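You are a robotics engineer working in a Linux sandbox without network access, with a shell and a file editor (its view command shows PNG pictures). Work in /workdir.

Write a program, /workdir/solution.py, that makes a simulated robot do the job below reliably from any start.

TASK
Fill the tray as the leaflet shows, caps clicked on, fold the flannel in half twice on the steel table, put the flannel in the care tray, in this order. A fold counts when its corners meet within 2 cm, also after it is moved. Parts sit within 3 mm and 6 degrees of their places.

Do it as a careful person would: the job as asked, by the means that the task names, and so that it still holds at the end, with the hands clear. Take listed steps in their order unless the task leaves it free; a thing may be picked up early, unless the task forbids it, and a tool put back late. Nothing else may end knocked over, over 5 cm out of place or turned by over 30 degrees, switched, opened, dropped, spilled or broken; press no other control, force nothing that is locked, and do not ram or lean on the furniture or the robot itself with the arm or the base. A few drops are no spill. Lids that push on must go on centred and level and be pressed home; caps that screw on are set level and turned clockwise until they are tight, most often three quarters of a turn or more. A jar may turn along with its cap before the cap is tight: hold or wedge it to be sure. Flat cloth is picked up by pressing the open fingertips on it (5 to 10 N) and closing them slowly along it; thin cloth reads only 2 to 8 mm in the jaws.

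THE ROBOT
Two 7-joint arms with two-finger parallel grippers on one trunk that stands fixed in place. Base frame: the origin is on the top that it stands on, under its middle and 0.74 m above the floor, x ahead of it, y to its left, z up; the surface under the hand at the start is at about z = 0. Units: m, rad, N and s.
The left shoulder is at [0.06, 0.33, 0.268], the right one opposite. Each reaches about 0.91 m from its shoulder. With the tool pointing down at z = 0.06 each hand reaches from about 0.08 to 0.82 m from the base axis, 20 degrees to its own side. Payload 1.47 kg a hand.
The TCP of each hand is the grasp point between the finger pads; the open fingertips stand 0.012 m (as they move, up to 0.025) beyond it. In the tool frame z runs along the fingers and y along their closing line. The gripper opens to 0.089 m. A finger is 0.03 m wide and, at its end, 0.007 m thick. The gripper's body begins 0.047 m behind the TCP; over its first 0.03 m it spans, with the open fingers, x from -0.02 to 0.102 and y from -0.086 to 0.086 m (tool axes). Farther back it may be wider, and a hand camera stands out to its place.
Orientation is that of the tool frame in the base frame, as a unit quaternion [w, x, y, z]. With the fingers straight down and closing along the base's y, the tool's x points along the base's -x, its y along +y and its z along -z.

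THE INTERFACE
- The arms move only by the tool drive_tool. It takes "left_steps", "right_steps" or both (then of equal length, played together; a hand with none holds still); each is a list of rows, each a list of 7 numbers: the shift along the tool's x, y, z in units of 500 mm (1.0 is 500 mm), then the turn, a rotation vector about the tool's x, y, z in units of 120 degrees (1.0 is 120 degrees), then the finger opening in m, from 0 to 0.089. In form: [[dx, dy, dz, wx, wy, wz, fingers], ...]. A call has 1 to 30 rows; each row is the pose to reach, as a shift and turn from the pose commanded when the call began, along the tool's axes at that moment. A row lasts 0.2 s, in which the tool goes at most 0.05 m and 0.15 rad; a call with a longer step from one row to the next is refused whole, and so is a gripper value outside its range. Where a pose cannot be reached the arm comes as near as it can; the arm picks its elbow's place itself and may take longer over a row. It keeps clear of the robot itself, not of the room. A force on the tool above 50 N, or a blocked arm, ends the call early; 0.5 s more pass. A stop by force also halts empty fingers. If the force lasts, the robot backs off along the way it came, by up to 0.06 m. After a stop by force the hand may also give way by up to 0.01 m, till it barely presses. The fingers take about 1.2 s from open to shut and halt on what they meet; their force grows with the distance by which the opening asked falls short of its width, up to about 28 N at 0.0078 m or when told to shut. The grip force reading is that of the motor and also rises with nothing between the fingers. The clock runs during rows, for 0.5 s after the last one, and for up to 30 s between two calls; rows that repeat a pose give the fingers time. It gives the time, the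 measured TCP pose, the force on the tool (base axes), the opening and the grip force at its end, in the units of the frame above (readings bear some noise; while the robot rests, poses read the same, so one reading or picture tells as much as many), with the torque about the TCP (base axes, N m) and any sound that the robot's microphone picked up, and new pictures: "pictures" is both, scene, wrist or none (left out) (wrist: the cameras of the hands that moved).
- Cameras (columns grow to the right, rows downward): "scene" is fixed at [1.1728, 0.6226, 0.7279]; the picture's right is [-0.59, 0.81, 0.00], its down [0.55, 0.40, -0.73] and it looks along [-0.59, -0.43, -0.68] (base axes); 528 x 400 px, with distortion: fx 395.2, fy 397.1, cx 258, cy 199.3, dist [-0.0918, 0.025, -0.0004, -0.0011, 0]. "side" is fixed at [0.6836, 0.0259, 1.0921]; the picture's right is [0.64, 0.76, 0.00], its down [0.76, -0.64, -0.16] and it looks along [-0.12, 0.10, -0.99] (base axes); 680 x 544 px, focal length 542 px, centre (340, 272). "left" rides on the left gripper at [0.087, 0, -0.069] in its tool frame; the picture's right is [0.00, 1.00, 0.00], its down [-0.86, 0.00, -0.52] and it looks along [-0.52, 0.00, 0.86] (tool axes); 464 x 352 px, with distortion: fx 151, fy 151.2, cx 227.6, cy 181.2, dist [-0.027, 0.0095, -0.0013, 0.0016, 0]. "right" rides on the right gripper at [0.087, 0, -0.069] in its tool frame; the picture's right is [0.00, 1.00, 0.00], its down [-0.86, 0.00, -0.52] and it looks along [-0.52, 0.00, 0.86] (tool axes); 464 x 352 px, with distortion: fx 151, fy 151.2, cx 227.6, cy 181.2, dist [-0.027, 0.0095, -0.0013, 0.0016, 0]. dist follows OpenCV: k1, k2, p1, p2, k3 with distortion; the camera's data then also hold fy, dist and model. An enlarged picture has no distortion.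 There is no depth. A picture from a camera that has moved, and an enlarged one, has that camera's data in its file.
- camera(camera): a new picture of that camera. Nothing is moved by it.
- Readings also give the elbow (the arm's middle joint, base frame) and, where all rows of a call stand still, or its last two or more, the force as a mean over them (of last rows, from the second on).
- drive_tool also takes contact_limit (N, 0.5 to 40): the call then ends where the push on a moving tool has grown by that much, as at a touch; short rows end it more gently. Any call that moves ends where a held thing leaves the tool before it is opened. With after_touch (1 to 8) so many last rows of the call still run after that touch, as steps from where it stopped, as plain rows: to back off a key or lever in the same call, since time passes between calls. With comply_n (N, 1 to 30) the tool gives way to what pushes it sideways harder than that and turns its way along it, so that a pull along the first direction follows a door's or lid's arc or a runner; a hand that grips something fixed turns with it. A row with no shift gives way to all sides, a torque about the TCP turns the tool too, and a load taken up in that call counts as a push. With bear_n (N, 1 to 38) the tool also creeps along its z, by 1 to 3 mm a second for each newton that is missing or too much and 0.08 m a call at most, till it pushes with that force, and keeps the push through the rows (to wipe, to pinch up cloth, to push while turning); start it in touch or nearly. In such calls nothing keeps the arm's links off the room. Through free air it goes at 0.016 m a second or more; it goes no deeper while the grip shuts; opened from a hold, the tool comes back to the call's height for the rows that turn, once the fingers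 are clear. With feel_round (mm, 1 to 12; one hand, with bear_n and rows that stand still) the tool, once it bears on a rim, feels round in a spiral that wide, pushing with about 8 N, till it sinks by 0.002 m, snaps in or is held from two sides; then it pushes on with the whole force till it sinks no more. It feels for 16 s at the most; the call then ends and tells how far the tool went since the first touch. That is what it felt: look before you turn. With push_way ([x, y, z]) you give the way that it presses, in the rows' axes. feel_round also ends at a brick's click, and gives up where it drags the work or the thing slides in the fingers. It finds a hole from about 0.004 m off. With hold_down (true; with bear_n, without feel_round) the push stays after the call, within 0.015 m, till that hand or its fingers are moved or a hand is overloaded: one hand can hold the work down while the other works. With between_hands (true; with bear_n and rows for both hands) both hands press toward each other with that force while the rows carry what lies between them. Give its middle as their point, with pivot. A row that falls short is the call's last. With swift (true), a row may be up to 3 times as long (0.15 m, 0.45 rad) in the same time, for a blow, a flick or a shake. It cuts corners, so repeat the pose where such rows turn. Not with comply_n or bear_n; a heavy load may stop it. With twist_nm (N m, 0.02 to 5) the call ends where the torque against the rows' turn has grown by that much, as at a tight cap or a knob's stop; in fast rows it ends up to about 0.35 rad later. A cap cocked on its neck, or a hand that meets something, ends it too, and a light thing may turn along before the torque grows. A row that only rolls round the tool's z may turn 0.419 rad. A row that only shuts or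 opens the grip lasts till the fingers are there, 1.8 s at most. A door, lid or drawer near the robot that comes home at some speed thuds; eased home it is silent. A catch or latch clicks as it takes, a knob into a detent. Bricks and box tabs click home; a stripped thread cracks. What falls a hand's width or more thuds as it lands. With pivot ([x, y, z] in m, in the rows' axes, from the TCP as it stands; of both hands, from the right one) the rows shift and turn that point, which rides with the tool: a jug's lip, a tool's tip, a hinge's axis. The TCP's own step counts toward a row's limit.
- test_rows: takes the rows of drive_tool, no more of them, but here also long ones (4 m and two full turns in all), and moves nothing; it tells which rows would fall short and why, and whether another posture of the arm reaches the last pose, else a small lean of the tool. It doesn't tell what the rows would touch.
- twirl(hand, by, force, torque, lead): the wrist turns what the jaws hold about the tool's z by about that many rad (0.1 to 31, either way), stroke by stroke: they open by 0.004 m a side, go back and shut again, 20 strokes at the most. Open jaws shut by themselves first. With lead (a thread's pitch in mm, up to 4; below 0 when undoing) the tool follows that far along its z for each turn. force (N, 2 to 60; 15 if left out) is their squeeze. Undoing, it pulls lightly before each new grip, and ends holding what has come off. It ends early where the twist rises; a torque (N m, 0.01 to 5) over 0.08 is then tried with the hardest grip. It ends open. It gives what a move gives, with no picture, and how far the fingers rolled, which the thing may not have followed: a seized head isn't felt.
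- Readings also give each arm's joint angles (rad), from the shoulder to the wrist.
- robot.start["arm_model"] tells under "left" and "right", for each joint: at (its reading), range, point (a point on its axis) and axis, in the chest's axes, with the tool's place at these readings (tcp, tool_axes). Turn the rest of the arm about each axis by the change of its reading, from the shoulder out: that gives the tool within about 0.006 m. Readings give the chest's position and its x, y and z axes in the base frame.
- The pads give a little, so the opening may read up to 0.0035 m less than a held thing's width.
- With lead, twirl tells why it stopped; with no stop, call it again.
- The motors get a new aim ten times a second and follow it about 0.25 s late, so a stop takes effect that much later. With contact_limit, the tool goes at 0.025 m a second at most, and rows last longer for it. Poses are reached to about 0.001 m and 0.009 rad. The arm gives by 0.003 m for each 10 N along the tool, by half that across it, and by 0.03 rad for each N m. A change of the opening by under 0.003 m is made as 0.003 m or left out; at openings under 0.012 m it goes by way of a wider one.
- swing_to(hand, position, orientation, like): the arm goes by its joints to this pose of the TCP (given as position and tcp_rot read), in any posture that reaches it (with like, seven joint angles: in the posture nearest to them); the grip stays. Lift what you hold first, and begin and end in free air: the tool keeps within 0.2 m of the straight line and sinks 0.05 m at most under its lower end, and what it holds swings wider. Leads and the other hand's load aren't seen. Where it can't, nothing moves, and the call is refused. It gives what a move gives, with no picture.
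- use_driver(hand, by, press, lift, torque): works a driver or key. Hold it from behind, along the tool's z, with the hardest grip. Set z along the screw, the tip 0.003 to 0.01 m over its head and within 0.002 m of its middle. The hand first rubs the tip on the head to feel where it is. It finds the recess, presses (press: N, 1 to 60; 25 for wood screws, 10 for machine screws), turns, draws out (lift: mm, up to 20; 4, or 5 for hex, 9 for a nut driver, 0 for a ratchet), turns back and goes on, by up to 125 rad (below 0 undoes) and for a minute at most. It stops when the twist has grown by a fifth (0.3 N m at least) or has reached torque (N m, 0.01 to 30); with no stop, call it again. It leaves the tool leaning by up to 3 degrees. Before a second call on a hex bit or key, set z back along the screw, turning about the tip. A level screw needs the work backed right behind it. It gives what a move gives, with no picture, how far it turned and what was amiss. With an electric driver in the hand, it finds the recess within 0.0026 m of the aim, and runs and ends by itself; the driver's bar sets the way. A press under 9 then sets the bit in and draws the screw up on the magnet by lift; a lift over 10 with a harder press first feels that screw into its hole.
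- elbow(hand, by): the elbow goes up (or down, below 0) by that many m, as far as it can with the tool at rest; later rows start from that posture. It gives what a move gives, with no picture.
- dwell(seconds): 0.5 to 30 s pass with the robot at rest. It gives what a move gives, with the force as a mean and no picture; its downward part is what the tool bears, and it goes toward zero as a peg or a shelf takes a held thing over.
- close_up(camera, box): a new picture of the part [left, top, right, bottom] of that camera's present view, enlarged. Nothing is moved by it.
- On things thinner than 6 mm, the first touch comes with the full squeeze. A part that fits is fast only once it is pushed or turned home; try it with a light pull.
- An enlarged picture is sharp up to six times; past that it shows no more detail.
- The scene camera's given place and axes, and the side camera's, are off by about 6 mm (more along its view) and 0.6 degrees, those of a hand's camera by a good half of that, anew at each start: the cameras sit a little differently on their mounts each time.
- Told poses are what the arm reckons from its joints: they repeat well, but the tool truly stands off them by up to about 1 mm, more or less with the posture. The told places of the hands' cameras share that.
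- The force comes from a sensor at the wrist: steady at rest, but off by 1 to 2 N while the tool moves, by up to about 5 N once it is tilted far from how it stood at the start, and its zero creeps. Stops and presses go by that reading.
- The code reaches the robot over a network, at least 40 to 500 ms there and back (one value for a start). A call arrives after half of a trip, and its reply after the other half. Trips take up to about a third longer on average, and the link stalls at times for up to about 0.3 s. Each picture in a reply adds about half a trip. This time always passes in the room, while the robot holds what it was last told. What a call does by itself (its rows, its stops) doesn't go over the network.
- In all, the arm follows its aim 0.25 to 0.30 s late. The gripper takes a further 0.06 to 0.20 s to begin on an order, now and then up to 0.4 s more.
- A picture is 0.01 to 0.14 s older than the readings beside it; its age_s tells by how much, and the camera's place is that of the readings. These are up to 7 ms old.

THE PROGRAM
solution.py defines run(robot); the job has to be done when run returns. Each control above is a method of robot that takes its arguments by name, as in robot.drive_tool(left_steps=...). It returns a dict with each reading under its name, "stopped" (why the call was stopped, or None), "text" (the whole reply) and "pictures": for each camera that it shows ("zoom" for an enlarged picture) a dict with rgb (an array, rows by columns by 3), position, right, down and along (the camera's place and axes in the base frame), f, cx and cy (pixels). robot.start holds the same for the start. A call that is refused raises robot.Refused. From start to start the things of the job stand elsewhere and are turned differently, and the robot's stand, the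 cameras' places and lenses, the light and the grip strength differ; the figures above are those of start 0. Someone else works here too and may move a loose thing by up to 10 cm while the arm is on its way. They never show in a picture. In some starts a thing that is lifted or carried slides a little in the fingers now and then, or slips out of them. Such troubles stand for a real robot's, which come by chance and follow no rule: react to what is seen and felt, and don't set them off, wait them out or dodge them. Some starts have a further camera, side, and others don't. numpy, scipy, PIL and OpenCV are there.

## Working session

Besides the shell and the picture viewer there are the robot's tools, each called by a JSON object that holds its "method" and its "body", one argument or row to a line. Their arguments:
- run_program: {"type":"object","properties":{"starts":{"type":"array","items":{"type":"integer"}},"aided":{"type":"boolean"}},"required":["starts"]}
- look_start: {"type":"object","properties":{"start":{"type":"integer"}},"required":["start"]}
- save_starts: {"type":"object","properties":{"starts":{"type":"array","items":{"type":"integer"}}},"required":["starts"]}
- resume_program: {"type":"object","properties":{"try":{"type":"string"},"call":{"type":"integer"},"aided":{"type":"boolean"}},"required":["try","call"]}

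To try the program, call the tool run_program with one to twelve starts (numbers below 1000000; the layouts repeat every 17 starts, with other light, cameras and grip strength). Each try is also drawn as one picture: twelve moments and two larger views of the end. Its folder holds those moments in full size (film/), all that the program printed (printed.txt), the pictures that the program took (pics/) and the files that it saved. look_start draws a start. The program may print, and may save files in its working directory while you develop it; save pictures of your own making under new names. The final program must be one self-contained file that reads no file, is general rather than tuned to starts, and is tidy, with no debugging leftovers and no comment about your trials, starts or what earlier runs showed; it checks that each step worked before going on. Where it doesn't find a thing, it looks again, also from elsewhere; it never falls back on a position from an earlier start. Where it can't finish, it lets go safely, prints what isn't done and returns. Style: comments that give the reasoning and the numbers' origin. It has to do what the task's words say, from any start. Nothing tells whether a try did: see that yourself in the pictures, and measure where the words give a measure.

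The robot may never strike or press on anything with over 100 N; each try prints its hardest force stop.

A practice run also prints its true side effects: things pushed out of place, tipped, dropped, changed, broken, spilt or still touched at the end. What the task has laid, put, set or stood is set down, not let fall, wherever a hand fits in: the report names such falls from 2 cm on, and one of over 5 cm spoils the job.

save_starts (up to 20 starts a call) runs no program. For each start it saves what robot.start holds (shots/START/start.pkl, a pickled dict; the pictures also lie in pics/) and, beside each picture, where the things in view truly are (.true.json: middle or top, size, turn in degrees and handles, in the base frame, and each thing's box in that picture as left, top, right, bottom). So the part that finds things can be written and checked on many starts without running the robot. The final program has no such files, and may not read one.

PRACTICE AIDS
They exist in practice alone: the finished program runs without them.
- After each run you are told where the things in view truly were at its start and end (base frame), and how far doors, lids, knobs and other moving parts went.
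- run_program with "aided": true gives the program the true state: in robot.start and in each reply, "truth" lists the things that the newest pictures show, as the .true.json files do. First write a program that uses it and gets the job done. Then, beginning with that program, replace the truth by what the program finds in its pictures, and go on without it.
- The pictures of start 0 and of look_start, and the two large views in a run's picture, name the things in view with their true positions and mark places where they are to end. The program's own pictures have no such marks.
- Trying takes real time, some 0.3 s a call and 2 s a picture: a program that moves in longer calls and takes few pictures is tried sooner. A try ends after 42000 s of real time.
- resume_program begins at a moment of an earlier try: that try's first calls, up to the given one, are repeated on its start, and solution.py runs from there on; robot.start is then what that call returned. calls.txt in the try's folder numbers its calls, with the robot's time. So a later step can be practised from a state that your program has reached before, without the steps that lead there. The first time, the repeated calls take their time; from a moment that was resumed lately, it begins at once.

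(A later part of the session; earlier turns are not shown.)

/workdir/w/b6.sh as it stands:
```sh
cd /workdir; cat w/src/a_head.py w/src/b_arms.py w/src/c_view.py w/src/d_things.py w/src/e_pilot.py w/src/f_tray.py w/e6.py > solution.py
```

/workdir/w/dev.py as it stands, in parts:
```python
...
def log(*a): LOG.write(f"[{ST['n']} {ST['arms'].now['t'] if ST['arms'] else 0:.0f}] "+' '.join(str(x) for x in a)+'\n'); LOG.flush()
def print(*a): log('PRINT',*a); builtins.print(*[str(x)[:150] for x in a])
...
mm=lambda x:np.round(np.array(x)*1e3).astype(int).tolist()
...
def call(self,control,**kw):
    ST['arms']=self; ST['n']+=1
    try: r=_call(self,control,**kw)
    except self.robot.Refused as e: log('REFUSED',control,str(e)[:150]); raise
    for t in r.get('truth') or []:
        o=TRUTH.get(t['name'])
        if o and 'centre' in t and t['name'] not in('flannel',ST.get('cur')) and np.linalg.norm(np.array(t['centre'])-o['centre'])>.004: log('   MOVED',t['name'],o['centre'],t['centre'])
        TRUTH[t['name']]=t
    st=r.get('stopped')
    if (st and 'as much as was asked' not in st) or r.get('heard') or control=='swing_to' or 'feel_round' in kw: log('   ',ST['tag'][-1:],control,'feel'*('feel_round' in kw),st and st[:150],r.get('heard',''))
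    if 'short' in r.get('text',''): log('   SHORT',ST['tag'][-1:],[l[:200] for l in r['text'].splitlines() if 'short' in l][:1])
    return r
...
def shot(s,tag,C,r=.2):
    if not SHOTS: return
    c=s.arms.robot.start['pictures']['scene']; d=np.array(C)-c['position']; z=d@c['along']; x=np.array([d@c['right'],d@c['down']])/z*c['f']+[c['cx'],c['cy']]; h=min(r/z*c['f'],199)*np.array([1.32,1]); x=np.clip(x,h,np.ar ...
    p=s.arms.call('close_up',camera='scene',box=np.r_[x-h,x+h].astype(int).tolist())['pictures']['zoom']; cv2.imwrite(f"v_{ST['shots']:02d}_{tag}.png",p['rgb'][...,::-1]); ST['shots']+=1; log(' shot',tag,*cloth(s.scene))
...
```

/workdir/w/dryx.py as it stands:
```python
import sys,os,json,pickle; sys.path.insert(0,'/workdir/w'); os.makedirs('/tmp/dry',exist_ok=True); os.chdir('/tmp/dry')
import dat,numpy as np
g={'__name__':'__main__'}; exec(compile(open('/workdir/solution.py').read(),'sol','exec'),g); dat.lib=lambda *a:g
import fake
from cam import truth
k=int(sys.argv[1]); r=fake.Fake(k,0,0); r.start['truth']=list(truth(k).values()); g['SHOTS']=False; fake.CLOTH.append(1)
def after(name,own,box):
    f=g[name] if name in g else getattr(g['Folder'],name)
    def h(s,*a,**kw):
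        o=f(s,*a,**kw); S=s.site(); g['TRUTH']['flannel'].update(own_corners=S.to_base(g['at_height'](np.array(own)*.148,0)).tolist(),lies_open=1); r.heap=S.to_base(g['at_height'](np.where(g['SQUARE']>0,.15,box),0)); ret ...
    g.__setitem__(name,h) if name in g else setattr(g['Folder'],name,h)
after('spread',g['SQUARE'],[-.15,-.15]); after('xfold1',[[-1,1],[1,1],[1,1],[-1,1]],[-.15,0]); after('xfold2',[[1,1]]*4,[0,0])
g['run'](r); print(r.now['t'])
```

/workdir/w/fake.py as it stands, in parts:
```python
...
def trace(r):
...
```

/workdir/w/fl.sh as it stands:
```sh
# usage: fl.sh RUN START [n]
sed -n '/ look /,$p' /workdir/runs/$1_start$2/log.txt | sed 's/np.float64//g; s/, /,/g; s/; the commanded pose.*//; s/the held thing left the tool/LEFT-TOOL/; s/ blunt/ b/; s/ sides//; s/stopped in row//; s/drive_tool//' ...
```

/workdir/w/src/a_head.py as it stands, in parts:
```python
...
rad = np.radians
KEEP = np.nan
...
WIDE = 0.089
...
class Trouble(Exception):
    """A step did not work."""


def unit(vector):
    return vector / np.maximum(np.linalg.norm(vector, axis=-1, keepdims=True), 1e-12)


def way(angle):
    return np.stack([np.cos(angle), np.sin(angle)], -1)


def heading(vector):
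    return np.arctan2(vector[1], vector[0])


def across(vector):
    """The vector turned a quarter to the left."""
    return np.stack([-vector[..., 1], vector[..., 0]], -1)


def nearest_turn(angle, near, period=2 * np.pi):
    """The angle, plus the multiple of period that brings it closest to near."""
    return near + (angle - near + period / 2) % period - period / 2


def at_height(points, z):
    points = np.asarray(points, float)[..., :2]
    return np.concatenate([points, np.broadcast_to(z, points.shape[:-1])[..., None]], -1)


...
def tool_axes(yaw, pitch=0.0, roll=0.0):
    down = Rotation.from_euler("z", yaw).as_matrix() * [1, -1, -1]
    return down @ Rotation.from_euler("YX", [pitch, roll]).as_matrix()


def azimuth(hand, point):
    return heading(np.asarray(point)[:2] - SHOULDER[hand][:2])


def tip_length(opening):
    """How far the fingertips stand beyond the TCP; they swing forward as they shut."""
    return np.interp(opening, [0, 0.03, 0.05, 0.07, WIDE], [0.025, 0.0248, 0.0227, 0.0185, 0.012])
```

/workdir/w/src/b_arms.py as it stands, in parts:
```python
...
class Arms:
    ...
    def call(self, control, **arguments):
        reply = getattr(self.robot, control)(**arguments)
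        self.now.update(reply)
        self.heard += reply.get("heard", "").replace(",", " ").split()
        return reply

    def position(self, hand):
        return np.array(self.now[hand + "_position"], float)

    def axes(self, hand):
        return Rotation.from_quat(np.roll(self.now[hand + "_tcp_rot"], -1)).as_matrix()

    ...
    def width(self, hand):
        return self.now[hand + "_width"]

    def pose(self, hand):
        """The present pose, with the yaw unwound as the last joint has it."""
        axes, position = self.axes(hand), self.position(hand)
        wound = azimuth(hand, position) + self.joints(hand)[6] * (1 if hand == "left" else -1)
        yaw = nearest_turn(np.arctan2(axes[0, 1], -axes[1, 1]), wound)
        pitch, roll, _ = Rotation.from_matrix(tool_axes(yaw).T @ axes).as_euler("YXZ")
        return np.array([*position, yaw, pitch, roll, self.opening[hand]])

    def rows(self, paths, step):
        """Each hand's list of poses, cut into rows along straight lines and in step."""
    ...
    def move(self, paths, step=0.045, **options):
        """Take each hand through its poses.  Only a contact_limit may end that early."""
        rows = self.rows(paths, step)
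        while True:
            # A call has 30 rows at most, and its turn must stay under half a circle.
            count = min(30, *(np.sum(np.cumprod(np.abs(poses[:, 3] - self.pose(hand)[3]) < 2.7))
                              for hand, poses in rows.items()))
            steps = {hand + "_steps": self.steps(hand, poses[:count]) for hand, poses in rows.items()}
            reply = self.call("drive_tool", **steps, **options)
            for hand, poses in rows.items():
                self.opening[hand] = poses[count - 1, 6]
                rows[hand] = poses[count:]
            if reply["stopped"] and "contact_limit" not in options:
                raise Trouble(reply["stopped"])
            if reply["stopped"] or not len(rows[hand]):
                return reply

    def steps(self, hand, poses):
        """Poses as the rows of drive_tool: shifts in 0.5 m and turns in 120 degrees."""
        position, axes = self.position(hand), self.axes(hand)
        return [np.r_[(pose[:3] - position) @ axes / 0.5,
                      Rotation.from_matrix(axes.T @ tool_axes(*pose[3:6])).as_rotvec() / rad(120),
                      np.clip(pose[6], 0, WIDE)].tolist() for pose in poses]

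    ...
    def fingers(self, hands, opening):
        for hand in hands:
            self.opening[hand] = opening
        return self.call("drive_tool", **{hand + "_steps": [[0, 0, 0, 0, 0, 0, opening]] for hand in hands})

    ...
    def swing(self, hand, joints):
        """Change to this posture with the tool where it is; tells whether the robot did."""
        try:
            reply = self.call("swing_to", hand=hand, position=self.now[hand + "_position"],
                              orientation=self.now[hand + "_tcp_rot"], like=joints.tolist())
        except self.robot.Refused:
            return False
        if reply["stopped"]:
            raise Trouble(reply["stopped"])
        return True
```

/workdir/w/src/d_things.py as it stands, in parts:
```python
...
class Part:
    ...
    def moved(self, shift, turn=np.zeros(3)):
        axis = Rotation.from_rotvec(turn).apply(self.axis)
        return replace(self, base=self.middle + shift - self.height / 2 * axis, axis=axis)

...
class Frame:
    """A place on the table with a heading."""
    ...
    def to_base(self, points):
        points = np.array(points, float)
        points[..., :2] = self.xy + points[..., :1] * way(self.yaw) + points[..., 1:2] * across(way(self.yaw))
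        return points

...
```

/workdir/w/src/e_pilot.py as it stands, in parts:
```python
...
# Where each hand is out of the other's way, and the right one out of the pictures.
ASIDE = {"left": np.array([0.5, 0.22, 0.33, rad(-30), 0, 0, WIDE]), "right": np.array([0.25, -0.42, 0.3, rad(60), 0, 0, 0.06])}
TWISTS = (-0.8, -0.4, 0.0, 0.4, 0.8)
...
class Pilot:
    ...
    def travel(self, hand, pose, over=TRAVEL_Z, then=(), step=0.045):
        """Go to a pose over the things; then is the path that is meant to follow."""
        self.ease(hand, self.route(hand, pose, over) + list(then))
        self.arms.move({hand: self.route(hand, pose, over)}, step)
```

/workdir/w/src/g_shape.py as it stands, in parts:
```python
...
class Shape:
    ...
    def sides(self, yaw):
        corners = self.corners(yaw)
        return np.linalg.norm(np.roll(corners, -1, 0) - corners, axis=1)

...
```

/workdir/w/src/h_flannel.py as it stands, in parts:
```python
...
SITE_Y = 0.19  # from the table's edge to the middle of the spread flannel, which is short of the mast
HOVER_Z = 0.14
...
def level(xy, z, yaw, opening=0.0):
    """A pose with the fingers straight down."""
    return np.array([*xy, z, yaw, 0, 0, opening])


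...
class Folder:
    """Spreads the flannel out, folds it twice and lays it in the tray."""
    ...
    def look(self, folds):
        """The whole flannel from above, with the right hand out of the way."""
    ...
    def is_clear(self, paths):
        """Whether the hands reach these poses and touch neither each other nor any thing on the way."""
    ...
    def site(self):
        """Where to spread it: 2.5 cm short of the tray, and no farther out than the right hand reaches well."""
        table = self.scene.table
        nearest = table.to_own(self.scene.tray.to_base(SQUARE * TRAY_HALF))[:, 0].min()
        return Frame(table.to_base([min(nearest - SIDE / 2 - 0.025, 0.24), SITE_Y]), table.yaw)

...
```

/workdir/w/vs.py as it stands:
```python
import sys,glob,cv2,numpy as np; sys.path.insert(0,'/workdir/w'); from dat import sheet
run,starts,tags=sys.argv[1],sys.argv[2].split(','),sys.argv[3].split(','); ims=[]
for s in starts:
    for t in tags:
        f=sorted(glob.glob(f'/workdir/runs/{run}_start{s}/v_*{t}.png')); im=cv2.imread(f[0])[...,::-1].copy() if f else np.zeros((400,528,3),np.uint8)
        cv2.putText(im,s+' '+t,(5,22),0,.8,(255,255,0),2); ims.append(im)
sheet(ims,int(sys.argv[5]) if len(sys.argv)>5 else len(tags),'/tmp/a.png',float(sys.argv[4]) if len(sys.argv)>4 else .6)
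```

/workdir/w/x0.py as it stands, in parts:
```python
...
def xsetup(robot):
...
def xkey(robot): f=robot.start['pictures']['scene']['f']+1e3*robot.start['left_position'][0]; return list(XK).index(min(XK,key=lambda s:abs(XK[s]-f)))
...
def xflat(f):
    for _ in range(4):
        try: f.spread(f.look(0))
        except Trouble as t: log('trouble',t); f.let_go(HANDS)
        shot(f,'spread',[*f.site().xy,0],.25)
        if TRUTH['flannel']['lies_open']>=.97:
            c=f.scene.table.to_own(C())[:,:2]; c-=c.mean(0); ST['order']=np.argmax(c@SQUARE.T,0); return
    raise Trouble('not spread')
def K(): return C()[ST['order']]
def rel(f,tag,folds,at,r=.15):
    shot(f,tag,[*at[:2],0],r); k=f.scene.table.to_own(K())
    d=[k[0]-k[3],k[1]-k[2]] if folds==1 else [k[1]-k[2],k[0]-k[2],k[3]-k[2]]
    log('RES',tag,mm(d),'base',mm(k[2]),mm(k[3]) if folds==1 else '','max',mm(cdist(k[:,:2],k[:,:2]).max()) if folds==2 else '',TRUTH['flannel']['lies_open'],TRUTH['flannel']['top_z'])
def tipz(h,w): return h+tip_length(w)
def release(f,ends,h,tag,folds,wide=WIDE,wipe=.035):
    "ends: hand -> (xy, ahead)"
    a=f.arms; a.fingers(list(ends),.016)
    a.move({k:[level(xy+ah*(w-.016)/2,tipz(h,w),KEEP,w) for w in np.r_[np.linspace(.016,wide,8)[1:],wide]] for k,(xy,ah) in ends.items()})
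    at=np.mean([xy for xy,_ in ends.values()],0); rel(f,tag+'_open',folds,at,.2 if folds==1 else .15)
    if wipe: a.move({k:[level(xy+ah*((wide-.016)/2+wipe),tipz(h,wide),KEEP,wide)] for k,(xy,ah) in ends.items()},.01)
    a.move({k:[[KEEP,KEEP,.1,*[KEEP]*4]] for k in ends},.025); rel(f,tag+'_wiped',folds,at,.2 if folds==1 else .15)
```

View /tmp/a.png

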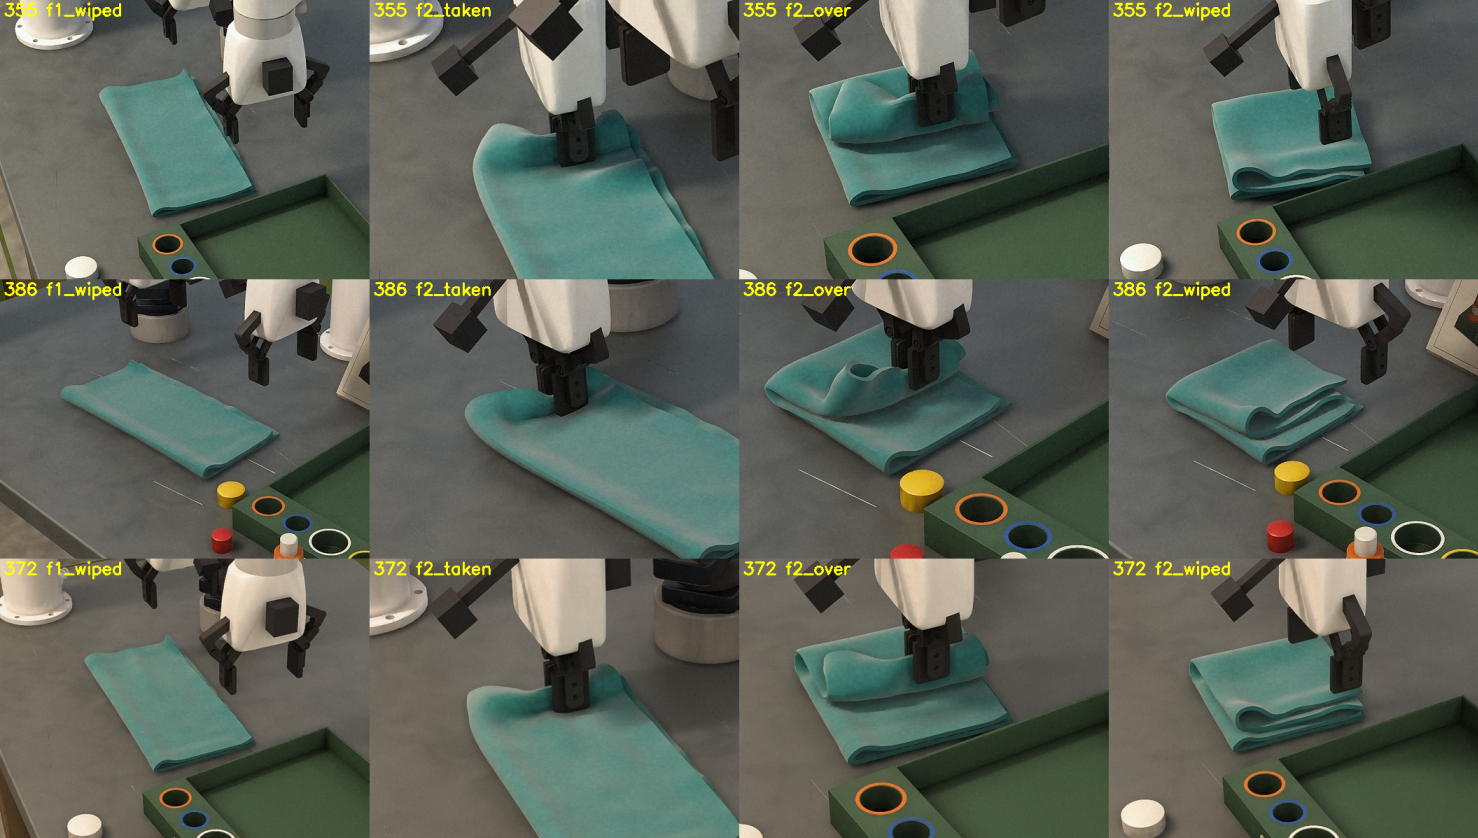

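```bash
cd /workdir; R=013; for s in 342 355 359 364 372 376 389; do echo $s; grep -h "RES f2_wiped\|MOVE \|RES t_.*_[wo]\|  width \|no room\|LEFT\|left the" runs/${R}_start$s/log.txt | sed 's/^\[[0-9 ]*\] //; s/, /,/g; s/RES //; s/base.*max//' | cut -c1-100 | tr '\n' '|' | sed 's/MOVE/\n/g; s/  */ /g; s/t_[a-z]*_//g; s/width //g' ; echo; done; grep -h "SHORT\|REFUSED" runs/013_start352/log.txt | cut -c1-250; grep -B12 "^Refused" runs/013_start352/log.txt | grep "line.*in " | cut -c1-80
```

```text
342
f2_wiped [[0,0,5],[13,-4,8],[1,2,19]] 14 0.27 0.036|
 spine 0.06 0.06 -0.004 10| 0.0136| 0.0136 [0.1,-0.3,0.1]|open [[-1,13,2],[16,3,11],[1,15,18]] 19 0.26 0.04|wiped [[-1,13,2],[16,3,11],[1,15,18]] 19 0.26 0.04|
 long 0.05 0.05 -0.003 10| 0.0139| 0.0139 [0.1,-0.3,0.1]|open [[23,4,0],[41,0,1],[21,8,12]] 41 0.27 0.037|wiped [[23,4,0],[41,0,1],[21,8,12]] 41 0.27 0.037|
 hem 0.06 0.06 -0.004 10| 0.0122| 0.0122 [-0.3,-0.1,0.1]|open [[21,13,0],[26,18,4],[5,29,10]] 32 0.28 0.035|wiped [[21,13,0],[26,18,4],[5,29,10]] 32 0.28 0.035|
 mid 0 0.088 0 10| 0.0201| 0.0201 [0.0,0.5,2.3]|wiped [[23,13,0],[30,20,3],[10,30,7]] 36 0.27 0.033|
355
f2_wiped [[3,-6,6],[16,-12,11],[6,-1,18]] 20 0.27 0.04|
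 end 0.05 0.05 -0.003 10|no room|
 long 0.035 0.06 -0.003 8| 0.0096| 0.0096 [0.2,0.3,-0.2]|open [[8,-3,6],[28,-9,7],[10,0,15]] 29 0.27 0.037|wiped [[8,-3,6],[28,-9,7],[10,0,15]] 29 0.27 0.037|
 spine 0.04 0.075 -0.004 10| 0.0115| 0.0115 [0.1,0.7,0.4]|open [[27,-8,11],[42,-18,25],[21,-8,22]] 45 0.22 0.054|wiped [[28,-6,5],[44,-14,16],[23,-6,16]] 46 0.24 0.053|
359
f2_wiped [[1,-11,6],[-5,-12,13],[-26,8,16]] 33 0.28 0.041|
 spine 0.04 0.075 -0.004 10| 0.0144| 0.0144 [0.3,0.3,0.2]|open [[23,11,14],[18,-2,23],[-1,13,21]] 25 0.26 0.043|wiped [[23,11,14],[18,-2,23],[-1,14,21]] 25 0.26 0.043|
 hem 0.06 0.06 -0.004 10| 0.0166| 0.0166 [0.0,0.2,0.1]|open [[10,-16,6],[-1,-19,14],[-19,-5,16]] 31 0.27 0.045|wiped [[10,-16,6],[-1,-19,14],[-19,-5,16]] 31 0.27 0.044|
 long 0.05 0.05 -0.003 10| 0.0101| 0.0101 [0.3,0.0,0.0]|open [[12,-18,6],[4,-21,13],[-17,-7,9]] 31 0.28 0.032|wiped [[12,-18,6],[4,-21,13],[-17,-7,9]] 31 0.28 0.032|
 mid 0 0.088 0 10| 0.0191| 0.0191 [0.0,0.0,4.1]|wiped [[62,-6,-6],[51,-10,0],[28,6,7]] 62 0.24 0.046|
364
f2_wiped [[1,-8,11],[5,-11,16],[-17,-3,23]] 23 0.27 0.045|
 long 0.035 0.06 -0.003 8| 0.0099| 0.0099 [0.3,0.0,0.4]|open [[18,-4,6],[21,-6,12],[-6,-6,16]] 26 0.27 0.041|wiped [[19,-4,5],[21,-6,11],[-6,-4,12]] 27 0.27 0.04|
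 spine 0.06 0.06 -0.004 10| 0.012| 0.012 [0.1,0.0,0.2]|open [[44,-6,2],[40,-12,8],[19,-9,15]] 44 0.27 0.042|wiped [[42,-4,1],[37,-11,8],[15,-9,15]] 43 0.27 0.042|
 hem 0.06 0.06 -0.004 10| 0.0099| 0.0099 [0.1,0.0,0.2]|open [[27,42,10],[44,33,9],[23,35,22]] 55 0.27 0.041|wiped [[27,42,10],[44,33,9],[23,35,22]] 55 0.27 0.041|
372
f2_wiped [[1,-5,8],[1,-3,13],[-17,6,20]] 21 0.27 0.038|
 hem 0.06 0.06 -0.004 10| 0.0072| 0.0072 [0.0,0.5,-0.4]|open [[10,-24,10],[-4,-33,12],[-14,-24,20]] 33 0.27 0.044|wiped [[10,-24,10],[-3,-34,12],[-13,-25,20]] 34 0.28 0.042|
 long 0.05 0.05 -0.003 10| 0.0081| 0.0081 [0.3,0.4,-0.2]|open [[21,-3,8],[13,-28,11],[4,-18,26]] 31 0.28 0.044|wiped [[21,-2,6],[13,-28,11],[4,-15,23]] 31 0.28 0.043|
 spine 0.04 0.075 -0.004 10| 0.012| 0.012 [0.5,1.3,2.0]|open [[30,-4,1],[24,-31,9],[8,-19,22]] 39 0.25 0.051|wiped [[31,-3,1],[28,-29,9],[11,-17,20]] 40 0.26 0.049|
 midv 0 0.088 0 10| 0.0227| 0.0227 [-0.1,1.1,5.4]|wiped [[23,41,0],[13,24,8],[-4,39,9]] 47 0.24 0.053|
376
f2_wiped [[-8,-9,6],[-9,-13,13],[-25,3,18]] 26 0.28 0.043|
 long 0.05 0.05 -0.003 10| 0.0092| 0.0092 [0.1,-0.3,0.4]|open [[29,-28,3],[32,-37,11],[11,-17,13]] 49 0.29 0.032|wiped [[29,-28,3],[32,-37,11],[11,-17,13]] 49 0.29 0.032|
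389
f2_wiped [[-1,-5,14],[-8,-9,19],[-25,2,22]] 25 0.28 0.039|
 hem 0.06 0.06 -0.004 10| 0.0105| 0.0105 [0.0,0.3,-0.2]|open [[12,-49,11],[4,-41,14],[-8,-35,21]] 50 0.28 0.043|wiped [[12,-49,10],[4,-41,14],[-8,-35,21]] 50 0.28 0.042|
[67 126]    SHORT ['look'] ['right hand out of reach, approached as far as the arm can: row 4 (row 4: the arm would meet the other arm; short by 0.03 m and 0.0 rad)']
[68 129]    SHORT ['look'] ['left hand out of reach, approached as far as the arm can: row 2 (row 2: the arm would meet the other arm; short by 0.009 m and 0.017 rad)']
[70 129] REFUSED swing_to it found no way there; nothing moved
[71 129] REFUSED swing_to it found no way there; nothing moved
[72 129] REFUSED swing_to it found no way there; nothing moved
[73 129] REFUSED swing_to it found no way there; nothing moved
[74 129] REFUSED swing_to it found no way there; nothing moved
[75 130]    SHORT ['take'] ['left hand out of reach, approached as far as the arm can: row 2 (row 2: the arm would meet the other arm; short by 0.018 m and 0.14 rad)']
[76 132]    SHORT ['take'] ['left hand out of reach, approached as far as the arm can: row 1 (row 1: the arm would meet the other arm; short by 0.021 m and 0.14 rad)']
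[77 133]    SHORT ['take'] ['left hand out of reach, approached as far as the arm can: row 1 (row 1: the arm would meet the other arm; short by 0.005 m and 0.035 rad)']
[78 133] REFUSED drive_tool row 1 steps farther than a row can; nothing moved
  File "solution.py", line 188, in move
  File "solution.py", line 1833, in call
  File "solution.py", line 144, in call
```

```bash
cd /workdir; python3 w/vs.py 013 342,364,376 long_taken,long_hang,long_down,long_wiped .7; for s in 342 364 376 355; do grep -h "RES t_long_[td]" runs/013_start$s/log.txt | sed 's/^\[[0-9 ]*\] //; s/, /,/g; s/RES //'; done
```

```text
t_long_taken [[-6,-7,11],[8,-14,37],[-3,-18,43]] base [334,300,4]  max 19 0.24 0.047
t_long_down [[32,-23,24],[46,-30,50],[33,-33,59]] base [298,314,3]  max 55 0.25 0.062
t_long_taken [[-11,-41,16],[-6,-40,24],[-23,-45,25]] base [377,311,5]  max 51 0.25 0.044
t_long_down [[18,-47,30],[25,-46,38],[8,-52,38]] base [346,316,5]  max 52 0.26 0.058
t_long_taken [[-11,-19,16],[-8,-24,21],[-26,-35,41]] base [310,307,3]  max 43 0.27 0.044
t_long_down [[30,-40,24],[30,-51,35],[10,-59,57]] base [272,329,3]  max 60 0.29 0.06
t_long_taken [[-13,-45,15],[4,-45,19],[-5,-45,28]] base [356,306,3]  max 47 0.25 0.044
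t_long_down [[12,-50,30],[29,-50,33],[21,-50,42]] base [330,311,3]  max 58 0.25 0.059
```

View /tmp/a.png

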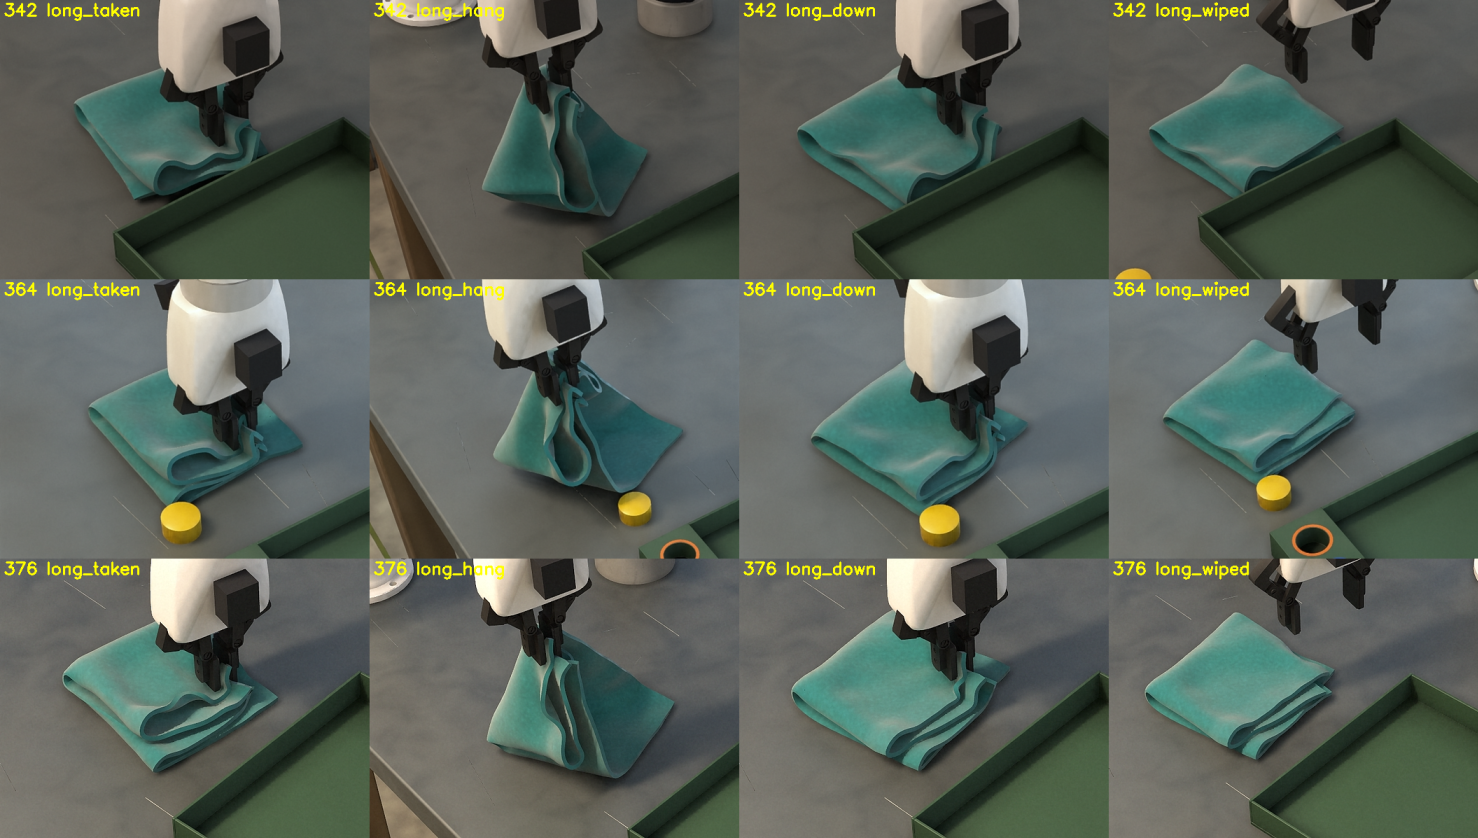

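```bash
cd /workdir; for s in 342 359 364 372; do grep -h "MOVE \| take \[\] {'left': ([^)]*)}\| take \[\] {'right': ([^)]*)}" runs/013_start$s/log.txt | sed 's/^\[[0-9 ]*\] //; s/, /,/g; s/take \[\]//' | tr -d "'" | tr '\n' ' '; echo; done; for s in 206 208 209 214 217; do echo $s $(grep -h "along" runs/011_start$s/log.txt | cut -d'{' -f2| cut -c1-60); grep -h "look 2\|take \['stow" runs/011_start$s/log.txt | tail -3 | sed 's/.*truth//; s/, /,/g' | cut -c1-100; done; python3 w/vs.py 013 342,359,372 spine_taken,spine_hang,spine_down,mid*_hang .7
```

```text
  {right: (0.0116,[70,246,31],7.7)} MOVE spine 0.06 0.06 -0.004 10   {left: (0.0143,[248,256,37],10.5)} MOVE long 0.05 0.05 -0.003 10   {left: (0.0143,[296,274,36],10.0)} MOVE hem 0.06 0.06 -0.004 10   {left: (0.0133,[292,210,37],10.2)} MOVE mid 0 0.088 0 10   {left: (0.0221,[278,237,39],10.6)} 
  {right: (0.0094,[52,236,33],10.2)} MOVE spine 0.04 0.075 -0.004 10   {left: (0.0144,[229,290,36],10.2)} MOVE hem 0.06 0.06 -0.004 10   {left: (0.0169,[284,256,37],10.2)} MOVE long 0.05 0.05 -0.003 10   {left: (0.0104,[280,314,37],9.4)} MOVE mid 0 0.088 0 10   {left: (0.0205,[262,269,38],9.9)} 
  {right: (0.0075,[115,233,31],10.0)} MOVE long 0.035 0.06 -0.003 8   {left: (0.0099,[341,261,37],7.6)} MOVE spine 0.06 0.06 -0.004 10   {left: (0.0129,[280,233,38],8.7)} MOVE hem 0.06 0.06 -0.004 10   {left: (0.0108,[344,215,38],11.7)} 
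  {right: (0.0088,[69,266,31],9.3)} MOVE hem 0.06 0.06 -0.004 10   {left: (0.0085,[272,228,37],10.7)} MOVE long 0.05 0.05 -0.003 10   {left: (0.0081,[306,305,38],10.5)} MOVE spine 0.04 0.075 -0.004 10   {left: (0.0376,[260,285,32],10.0)} MOVE midv 0 0.088 0 10   {left: (0.0252,[270,259,41],9.8)} 
206 'along': 0.075, 'inset': 0.015, 'opening': 0.07, 'pin': 0, ' [118 194] ['press'] drive_tool stopped in row 11 (left [137 225] ['press'] drive_tool stopped in row 11 (left [156 253] ['press'] drive_tool stopped in row 11 (left [175 282] ['press'] drive_tool stopped in row 11 (left
 [[317,317,3],[298,317,28],[323,318,19],[313,321,10]] 0.28 0.046
[494 892]  take ['stow'] {'left': (0.012,[250,306,36],12.1)}
 [[355,315,9],[360,301,51],[359,322,45],[356,308,34]] 0.25 0.051
208 'along': 0.03, 'inset': 0.015, 'opening': 0.06, 'pin': 0, 'f
 [[399,305,18],[384,309,3],[386,315,9],[413,307,11]] 0.28 0.034
[357 802]  take ['stow'] {'left': (0.0334,[385,296,26],10.8)}
 [[605,398,47],[599,401,8],[599,402,37],[619,403,43]] 0.26 0.047
209 'along': 0.03, 'inset': 0.015, 'opening': 0.06, 'pin': 0, 'f [138 269] ['press'] drive_tool stopped in row 11 (left
 [[349,322,29],[342,316,3],[338,318,10],[369,298,6]] 0.27 0.037
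[281 579]  take ['stow'] {'left': (0.0388,[338,306,25],12.0)}
 [[444,343,36],[442,335,9],[442,334,26],[457,362,12]] 0.25 0.043
214 'along': 0.075, 'inset': 0.015, 'opening': 0.07, 'pin': 0, ' [117 230] ['press'] drive_tool stopped in row 11 (left [136 262] ['press'] drive_tool stopped in row 11 (left [155 295] ['press'] drive_tool stopped in row 11 (left
 [[372,329,3],[375,327,8],[405,328,3],[392,322,14]] 0.28 0.036
[311 615]  take ['stow'] {'left': (0.0137,[331,310,36],11.2)}
 [[644,408,35],[651,406,27],[679,407,16],[665,403,31]] 0.28 0.046
217 'along': 0.03, 'inset': 0.015, 'opening': 0.06, 'pin': 0, 'f [135 248] ['press'] drive_tool stopped in row 10 (left [154 281] ['press'] drive_tool stopped in row 9 (left h [175 320] ['press'] drive_tool stopped in row 10 (left [196 356] ['press'] drive_tool stopped in row 11 (left [215 391] ['press'] drive_tool stopped in row 11 (left
 [[322,316,21],[317,316,3],[320,321,8],[336,317,12]] 0.26 0.035
[293 551]  take ['stow'] {'left': (0.0124,[310,305,36],14.7)}
 [[429,150,47],[432,145,11],[429,143,38],[412,148,42]] 0.27 0.047
```

View /tmp/a.png

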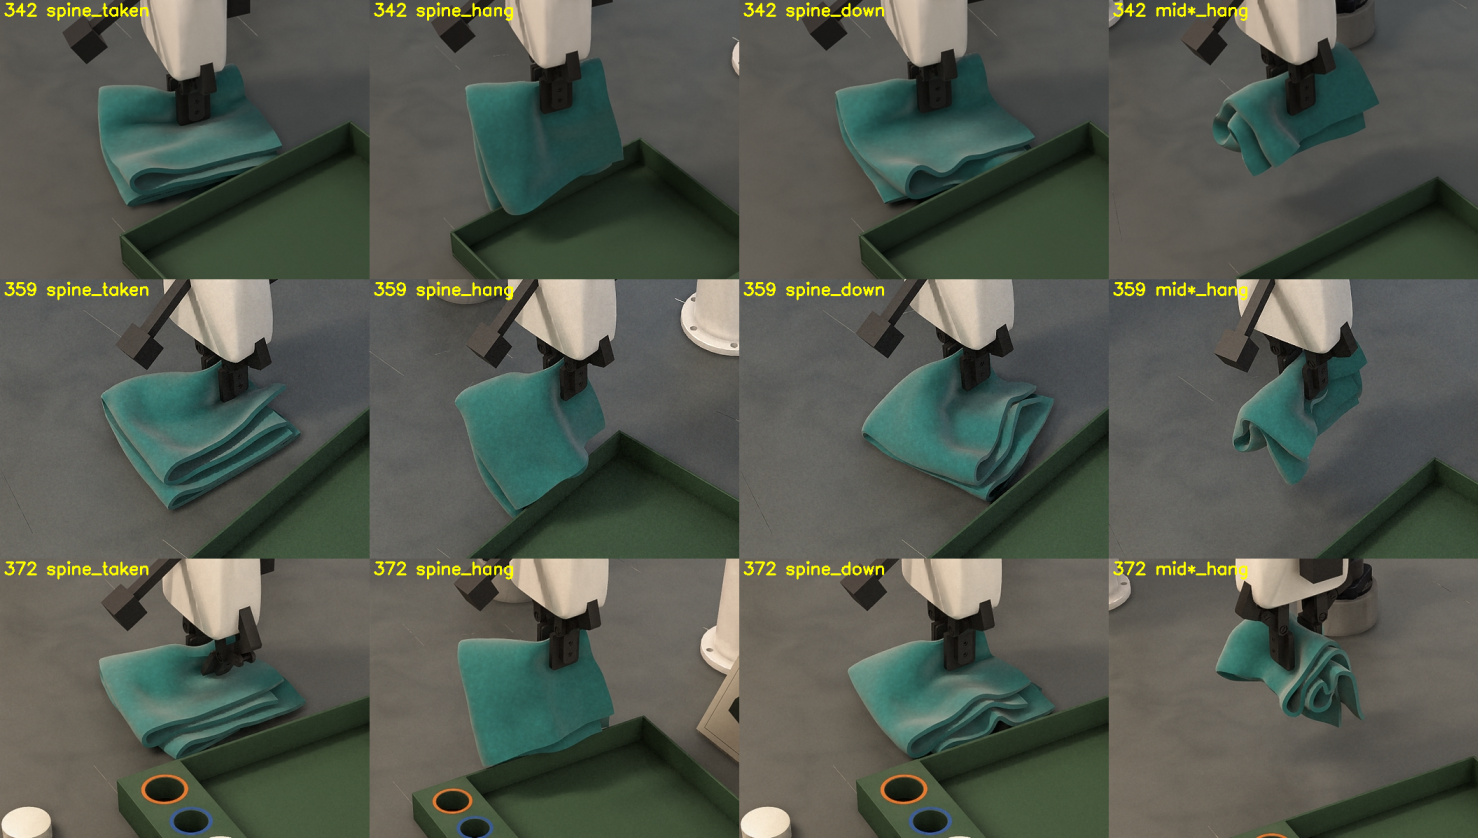

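```bash
cd /workdir/w
python3 - <<'E'
p='src/b_arms.py'; s=open(p).read()
s=s.replace('''            if reply["stopped"] and "contact_limit" not in options:
                raise Trouble(reply["stopped"])
            if reply["stopped"] or not len(rows[hand]):
                return reply
''','''            if reply["stopped"] and "contact_limit" not in options:
                raise Trouble(reply["stopped"])
            if "out of reach" in reply["text"] and not self.arrived(aims):
                raise Trouble("the arm does not get there")
            if reply["stopped"] or not len(rows[hand]):
                return reply

    def arrived(self, aims):
        return all(np.linalg.norm(self.position(hand) - pose[:3]) < 0.004
                   and np.trace(self.axes(hand).T @ tool_axes(*pose[3:6])) > 1 + 2 * np.cos(0.04) for hand, pose in aims.items())
''')
s=s.replace('''            reply = self.call("drive_tool", **steps, **options)
''','''            aims = {hand: poses[count - 1] for hand, poses in rows.items()}
            reply = self.call("drive_tool", **steps, **options)
''')
s=s.replace('''                self.opening[hand] = poses[count - 1, 6]
''','''                self.opening[hand] = aims[hand][6]
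''')
s=s.replace('''        reply = getattr(self.robot, control)(**arguments)
''','''        try:
            reply = getattr(self.robot, control)(**arguments)
        except self.robot.Refused as refusal:
            raise Refusal(refusal) from None
''')
s=s.replace("        except self.robot.Refused:\n            return False","        except Refusal:\n            return False")
open(p,'w').write(s)
p='src/a_head.py'; s=open(p).read()
s=s.replace('''    """A step did not work."""
''','''    """A step did not work."""


class Refusal(Trouble):
    """The robot would not take a call, and nothing moved."""
''')
open(p,'w').write(s)
p='src/e_pilot.py'; s=open(p).read()
s=s.replace('np.array([0.5, 0.22, 0.33, rad(-30), 0, 0, WIDE])','np.array([0.58, 0.32, 0.33, rad(-30), 0, 0, WIDE])')
open(p,'w').write(s)
p='dev.py'; s=open(p).read()
s=s.replace("except self.robot.Refused as e: log(","except Refusal as e: log(")
open(p,'w').write(s)
E
grep -n "text" fake.py | cut -c1-200
cat > x2.py <<'E'
Folder.site=lambda s:Frame(s.scene.table.to_base([.19,SITE_Y]),s.scene.table.yaw)
@dataclass
class Scoop:
    spot: np.ndarray
    inward: np.ndarray
    yaw: float
    opening: float
    thick: float=0.
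    most: float=rad(22)
    pin: float=1.
    def at(s,w,z):
        sign=np.sign(across(way(s.yaw))@s.inward); roll=sign*min(np.arcsin(min(s.thick/(w+.007),1)),s.most); A=tool_axes(s.yaw,0,roll)
        return np.r_[at_height(s.spot-(1-s.pin)*s.inward*(s.opening-w)/2,z)-tip_length(w)*A[:,2]+sign*w/2*A[:,1],s.yaw,0,roll,w]
    def end(s): return s.spot-(1-s.pin)*s.inward*s.opening/2
def xtake(f,ps,paths,force):
    a=f.arms
    for h,p in ps.items(): f.pilot.travel(h,p.at(p.opening,.12),HOVER_Z,[p.at(p.opening,.01),*paths[h]])
    a.move({h:[p.at(p.opening,.05)] for h,p in ps.items()})
    a.move({h:[p.at(p.opening,p.thick+.006)] for h,p in ps.items()},step=.005,contact_limit=5)
    a.move({h:[np.full(7,KEEP)]*5 for h,p in ps.items()},bear_n=force)
    off={h:(a.pose(h)-p.at(p.opening,0))*[0,0,1,0,0,0,0] for h,p in ps.items()}; log('  tipz',mm([o[2] for o in off.values()]),[a.now[h+'_torque'] for h in ps])
    a.move({h:[p.at(w,0)+off[h] for w in np.r_[np.arange(p.opening,0,-.004)[1:],0,0]] for h,p in ps.items()},bear_n=force)
    log('  took',[(a.width(h),mm((a.pose(h)-p.at(0,0))[2]),a.now[h+'_force'][2]) for h,p in ps.items()])
def pat(f,pts,h,tag,folds):
    a=f.arms; a.fingers(list(pts),0)
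    for k,(c,inw) in pts.items(): a.move({k:[level(c+.04*inw,.1,KEEP)]})
    a.move({k:[level(c+.04*inw,tipz(h+.008,0),KEEP),level(c+.014*inw,tipz(h+.002,0),KEEP)] for k,(c,inw) in pts.items()},.015)
    a.move({k:[level(c+.014*inw,tipz(.002,0),KEEP)] for k,(c,inw) in pts.items()},.003,contact_limit=8)
    a.move({k:[np.full(7,KEEP)]*5 for k in pts})
    a.move({k:[[KEEP,KEEP,.1,*[KEEP]*4]] for k in pts},.025); rel(f,tag+'_patted',folds,np.mean([c for c,_ in pts.values()],0),.2 if folds==1 else .15)
def xfold(f,ps,goals,apex,h,wh,force,tag,folds):
    arc=((.15,.03),(.42,apex),(.58,apex),(.88,h+.025),(1,h))
    paths={k:[level(p.spot+s*(goals[k]-p.spot),tipz(z,0),p.yaw) for s,z in arc] for k,p in ps.items()}
    xtake(f,ps,paths,force)
    f.arms.move(paths,.025); log('  widths',[f.arms.width(k) for k in paths])
    if folds==2: shot(f,tag+'_over',[*goals['right'],0],.13)
    release(f,{k:(goals[k],p.inward) for k,p in ps.items()},wh,tag,folds,wide=.075,wipe=.03)
def sil(c):
    c=c[:,:2]; return c+.005*(unit(c-np.roll(c,1,0))+unit(c-np.roll(c,-1,0)))*.7
def xfold1(f,back,inset,w):
    if back: ST['order']=ST['order'][::-1]
    corners=sil(K()); ps,goals,pts={},{},{}; g=w-.004
    for hand,order in(("left",[1,2,0,3]),("right",[0,3,1,2])):
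        start,end,os_,oe=corners[order]; ahead,inward=unit(end-start),unit(os_-start); xy=start+inset*inward+g*ahead
        ps[hand]=Scoop(xy,ahead,nearest_turn(heading(inward),azimuth(hand,xy)),w); goals[hand]=end+inset*unit(oe-end)-(g-.001)*ahead
        pts[hand]=(end,unit(inward-ahead))
    xfold(f,ps,goals,.85*(.15-g)+.005,.016,.017,7,'f1',1); pat(f,pts,.012,'f1',1); f.xy=corners.mean(0)+.075*ahead
def xfold2(f,back,w,thick):
    k=K()[:,:2]; a,b=(k[0]+k[3])/2,(k[1]+k[2])/2; ahead=unit(b-a); v=across(ahead)*(-1 if back else 1); g=w-.005
    start,end=a-.004*ahead-.065*v,b+.004*ahead-.065*v
    p=Scoop(start+g*ahead,ahead,heading(-across(ahead)),w,thick)
    xfold(f,{'right':p},{'right':end-(g+.002)*ahead},.8*(.15-g)+.012,.027,.031,9,'f2',2); f.xy=end-.075*ahead
    pat(f,{'right':(b+.004*(ahead+v),-unit(ahead+v))},.024,'f2',2)
def xmove(f,name,edge,along,w,e,force,thick,pin):
    a=f.arms; sh=f.look(2); c=sh.corners(f.scene.table.yaw)[::-1 if ST['back'] else 1]; tag='t_'+name; log('MOVE',name,mm(sh.sides(f.scene.table.yaw)))
    i,j={'long':(2,3),'end':(2,1),'spine':(3,0),'hem':(1,0)}[edge]; d=unit(c[j]-c[i]); inw=across(d)*np.sign(across(d)@(c.mean(0)-c[i]))
    g=w+e; xy=c[i]+along*d+g*inw; l=.15-g
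    for flip in(0,np.pi):
        yaw=nearest_turn(heading(d)+flip,azimuth('left',xy)); p=Scoop(xy,inw,yaw,w,thick,pin=pin); o=p.end()
        path=[level(o+b*inw,tipz(z,0),yaw) for b,z in((.025,.05),(l*.7,l+.05),(l+.05,l+.05),(l+.03,l*.9),(.05,.045),(0,.028))]
        if f.is_clear({'left':[p.at(w,.03),*path]}): break
    else: log('no room'); return
    xtake(f,{'left':p},{'left':path},force); shot(f,tag+'_taken',[*c.mean(0),0],.13)
    a.move({'left':path[:3]},.025); log('  width',a.width('left')); shot(f,tag+'_hang',a.position('left')-[0,0,.07],.14)
    a.move({'left':path[3:]},.02)
    release(f,{'left':(o,-inw)},.031,tag,2,wide=.06,wipe=.02)
MOVES=dict(S0=('spine',.06,.055,-.004,10,0,1),S1=('spine',.06,.055,-.004,10,.011,1),L0=('long',.035,.06,-.015,12,0,0),L1=('long',.04,.05,-.005,10,.011,1),E1=('end',.04,.055,-.005,10,.011,1),H1=('hem',.05,.055,-.004,10,.011,1))
PLAN=['S1 L1 E1 S0 L0','L1 S1 H1 E1 S0','E1 S0 L1 L0 S1','S0 L0 S1 H1 L1','L0 E1 S1 L1 S0','S1 H1 L1 S0 E1','L1 E1 S0 S1 L0','E1 S1 L0 L1 H1','S0 L1 E1 S1 H1','H1 S1 L1 E1 S0','S1 S1 S1 L1 L1','L1 L1 L1 S1 S1']
def _run(robot):
    i=xkey(robot); f=xsetup(robot); ST['back']=back=i%2; f1=(back,[.021,.04][i//2%2],.05); f2=(back,[.06,.05][i//6],[0,.006,.008][i//2%3]); log('VAR',i,f1,f2)
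    try:
        xflat(f); xfold1(f,*f1); f.pilot.travel('left',ASIDE['left'],HOVER_Z); xfold2(f,*f2)
        for m in PLAN[i].split():
            k=K()[:,:2]
            if cdist(k,k).max()>.05 or f.arms.now['t']>290: break
            xmove(f,m,*MOVES[m])
    except Trouble as t: print('trouble',t)
E
sed -i "s/def after(name,own,box):/def after(name,own,box):\n    own=np.array(own)/" dryx.py
python3 - <<'E'
s=open('dryx.py').read()
s=s.replace("o=f(s,*a,**kw); S=s.site();","o=f(s,*a,**kw); S=s.site(); m=np.array([1,-1]) if name!='spread' and g['ST'].get('back') else 1; own2=own*m if np.ndim(m)==0 else (own*m)[::-1];").replace("np.array(own)*.148","own2*.148").replace("np.where(g['SQUARE']>0,.15,box)","np.where(g['SQUARE']>0,.15,box)*m")
open('dryx.py','w').write(s)
E
python3 -c "print([12+17*k for k in range(20,34)])"
```

```text
121:    def camera(s,camera): return dict(text='',pictures={camera:s.render(s.pic(camera))})
123:        c=s.pic(camera); k=464/(box[2]-box[0]); c.pop('dist'); c.pop('fy'); c.update(f=c['f']*k,cx=(c['cx']-box[0])*k,cy=(c['cy']-box[1])*k); return dict(text='',pictures={'zoom':s.render(c)})
[352, 369, 386, 403, 420, 437, 454, 471, 488, 505, 522, 539, 556, 573]
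```

{"method": "save_starts", "body": {
  "starts": [403,420,437,454,471,488,505,522,539]
}}

```text
shots/403: start.pkl, pics/000_scene.true.json, pics/000_right.true.json, pics/000_left.true.json, pics/000_side.true.json
shots/420: start.pkl, pics/000_scene.true.json, pics/000_right.true.json, pics/000_left.true.json, pics/000_side.true.json
shots/437: start.pkl, pics/000_scene.true.json, pics/000_right.true.json, pics/000_left.true.json, pics/000_side.true.json
shots/454: start.pkl, pics/000_scene.true.json, pics/000_right.true.json, pics/000_left.true.json, pics/000_side.true.json
shots/471: start.pkl, pics/000_scene.true.json, pics/000_right.true.json, pics/000_left.true.json, pics/000_side.true.json
shots/488: start.pkl, pics/000_scene.true.json, pics/000_right.true.json, pics/000_left.true.json, pics/000_side.true.json
shots/505: start.pkl, pics/000_scene.true.json, pics/000_right.true.json, pics/000_left.true.json, pics/000_side.true.json
shots/522: start.pkl, pics/000_scene.true.json, pics/000_right.true.json, pics/000_left.true.json, pics/000_side.true.json
shots/539: start.pkl, pics/000_scene.true.json, pics/000_right.true.json, pics/000_left.true.json, pics/000_side.true.json
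```

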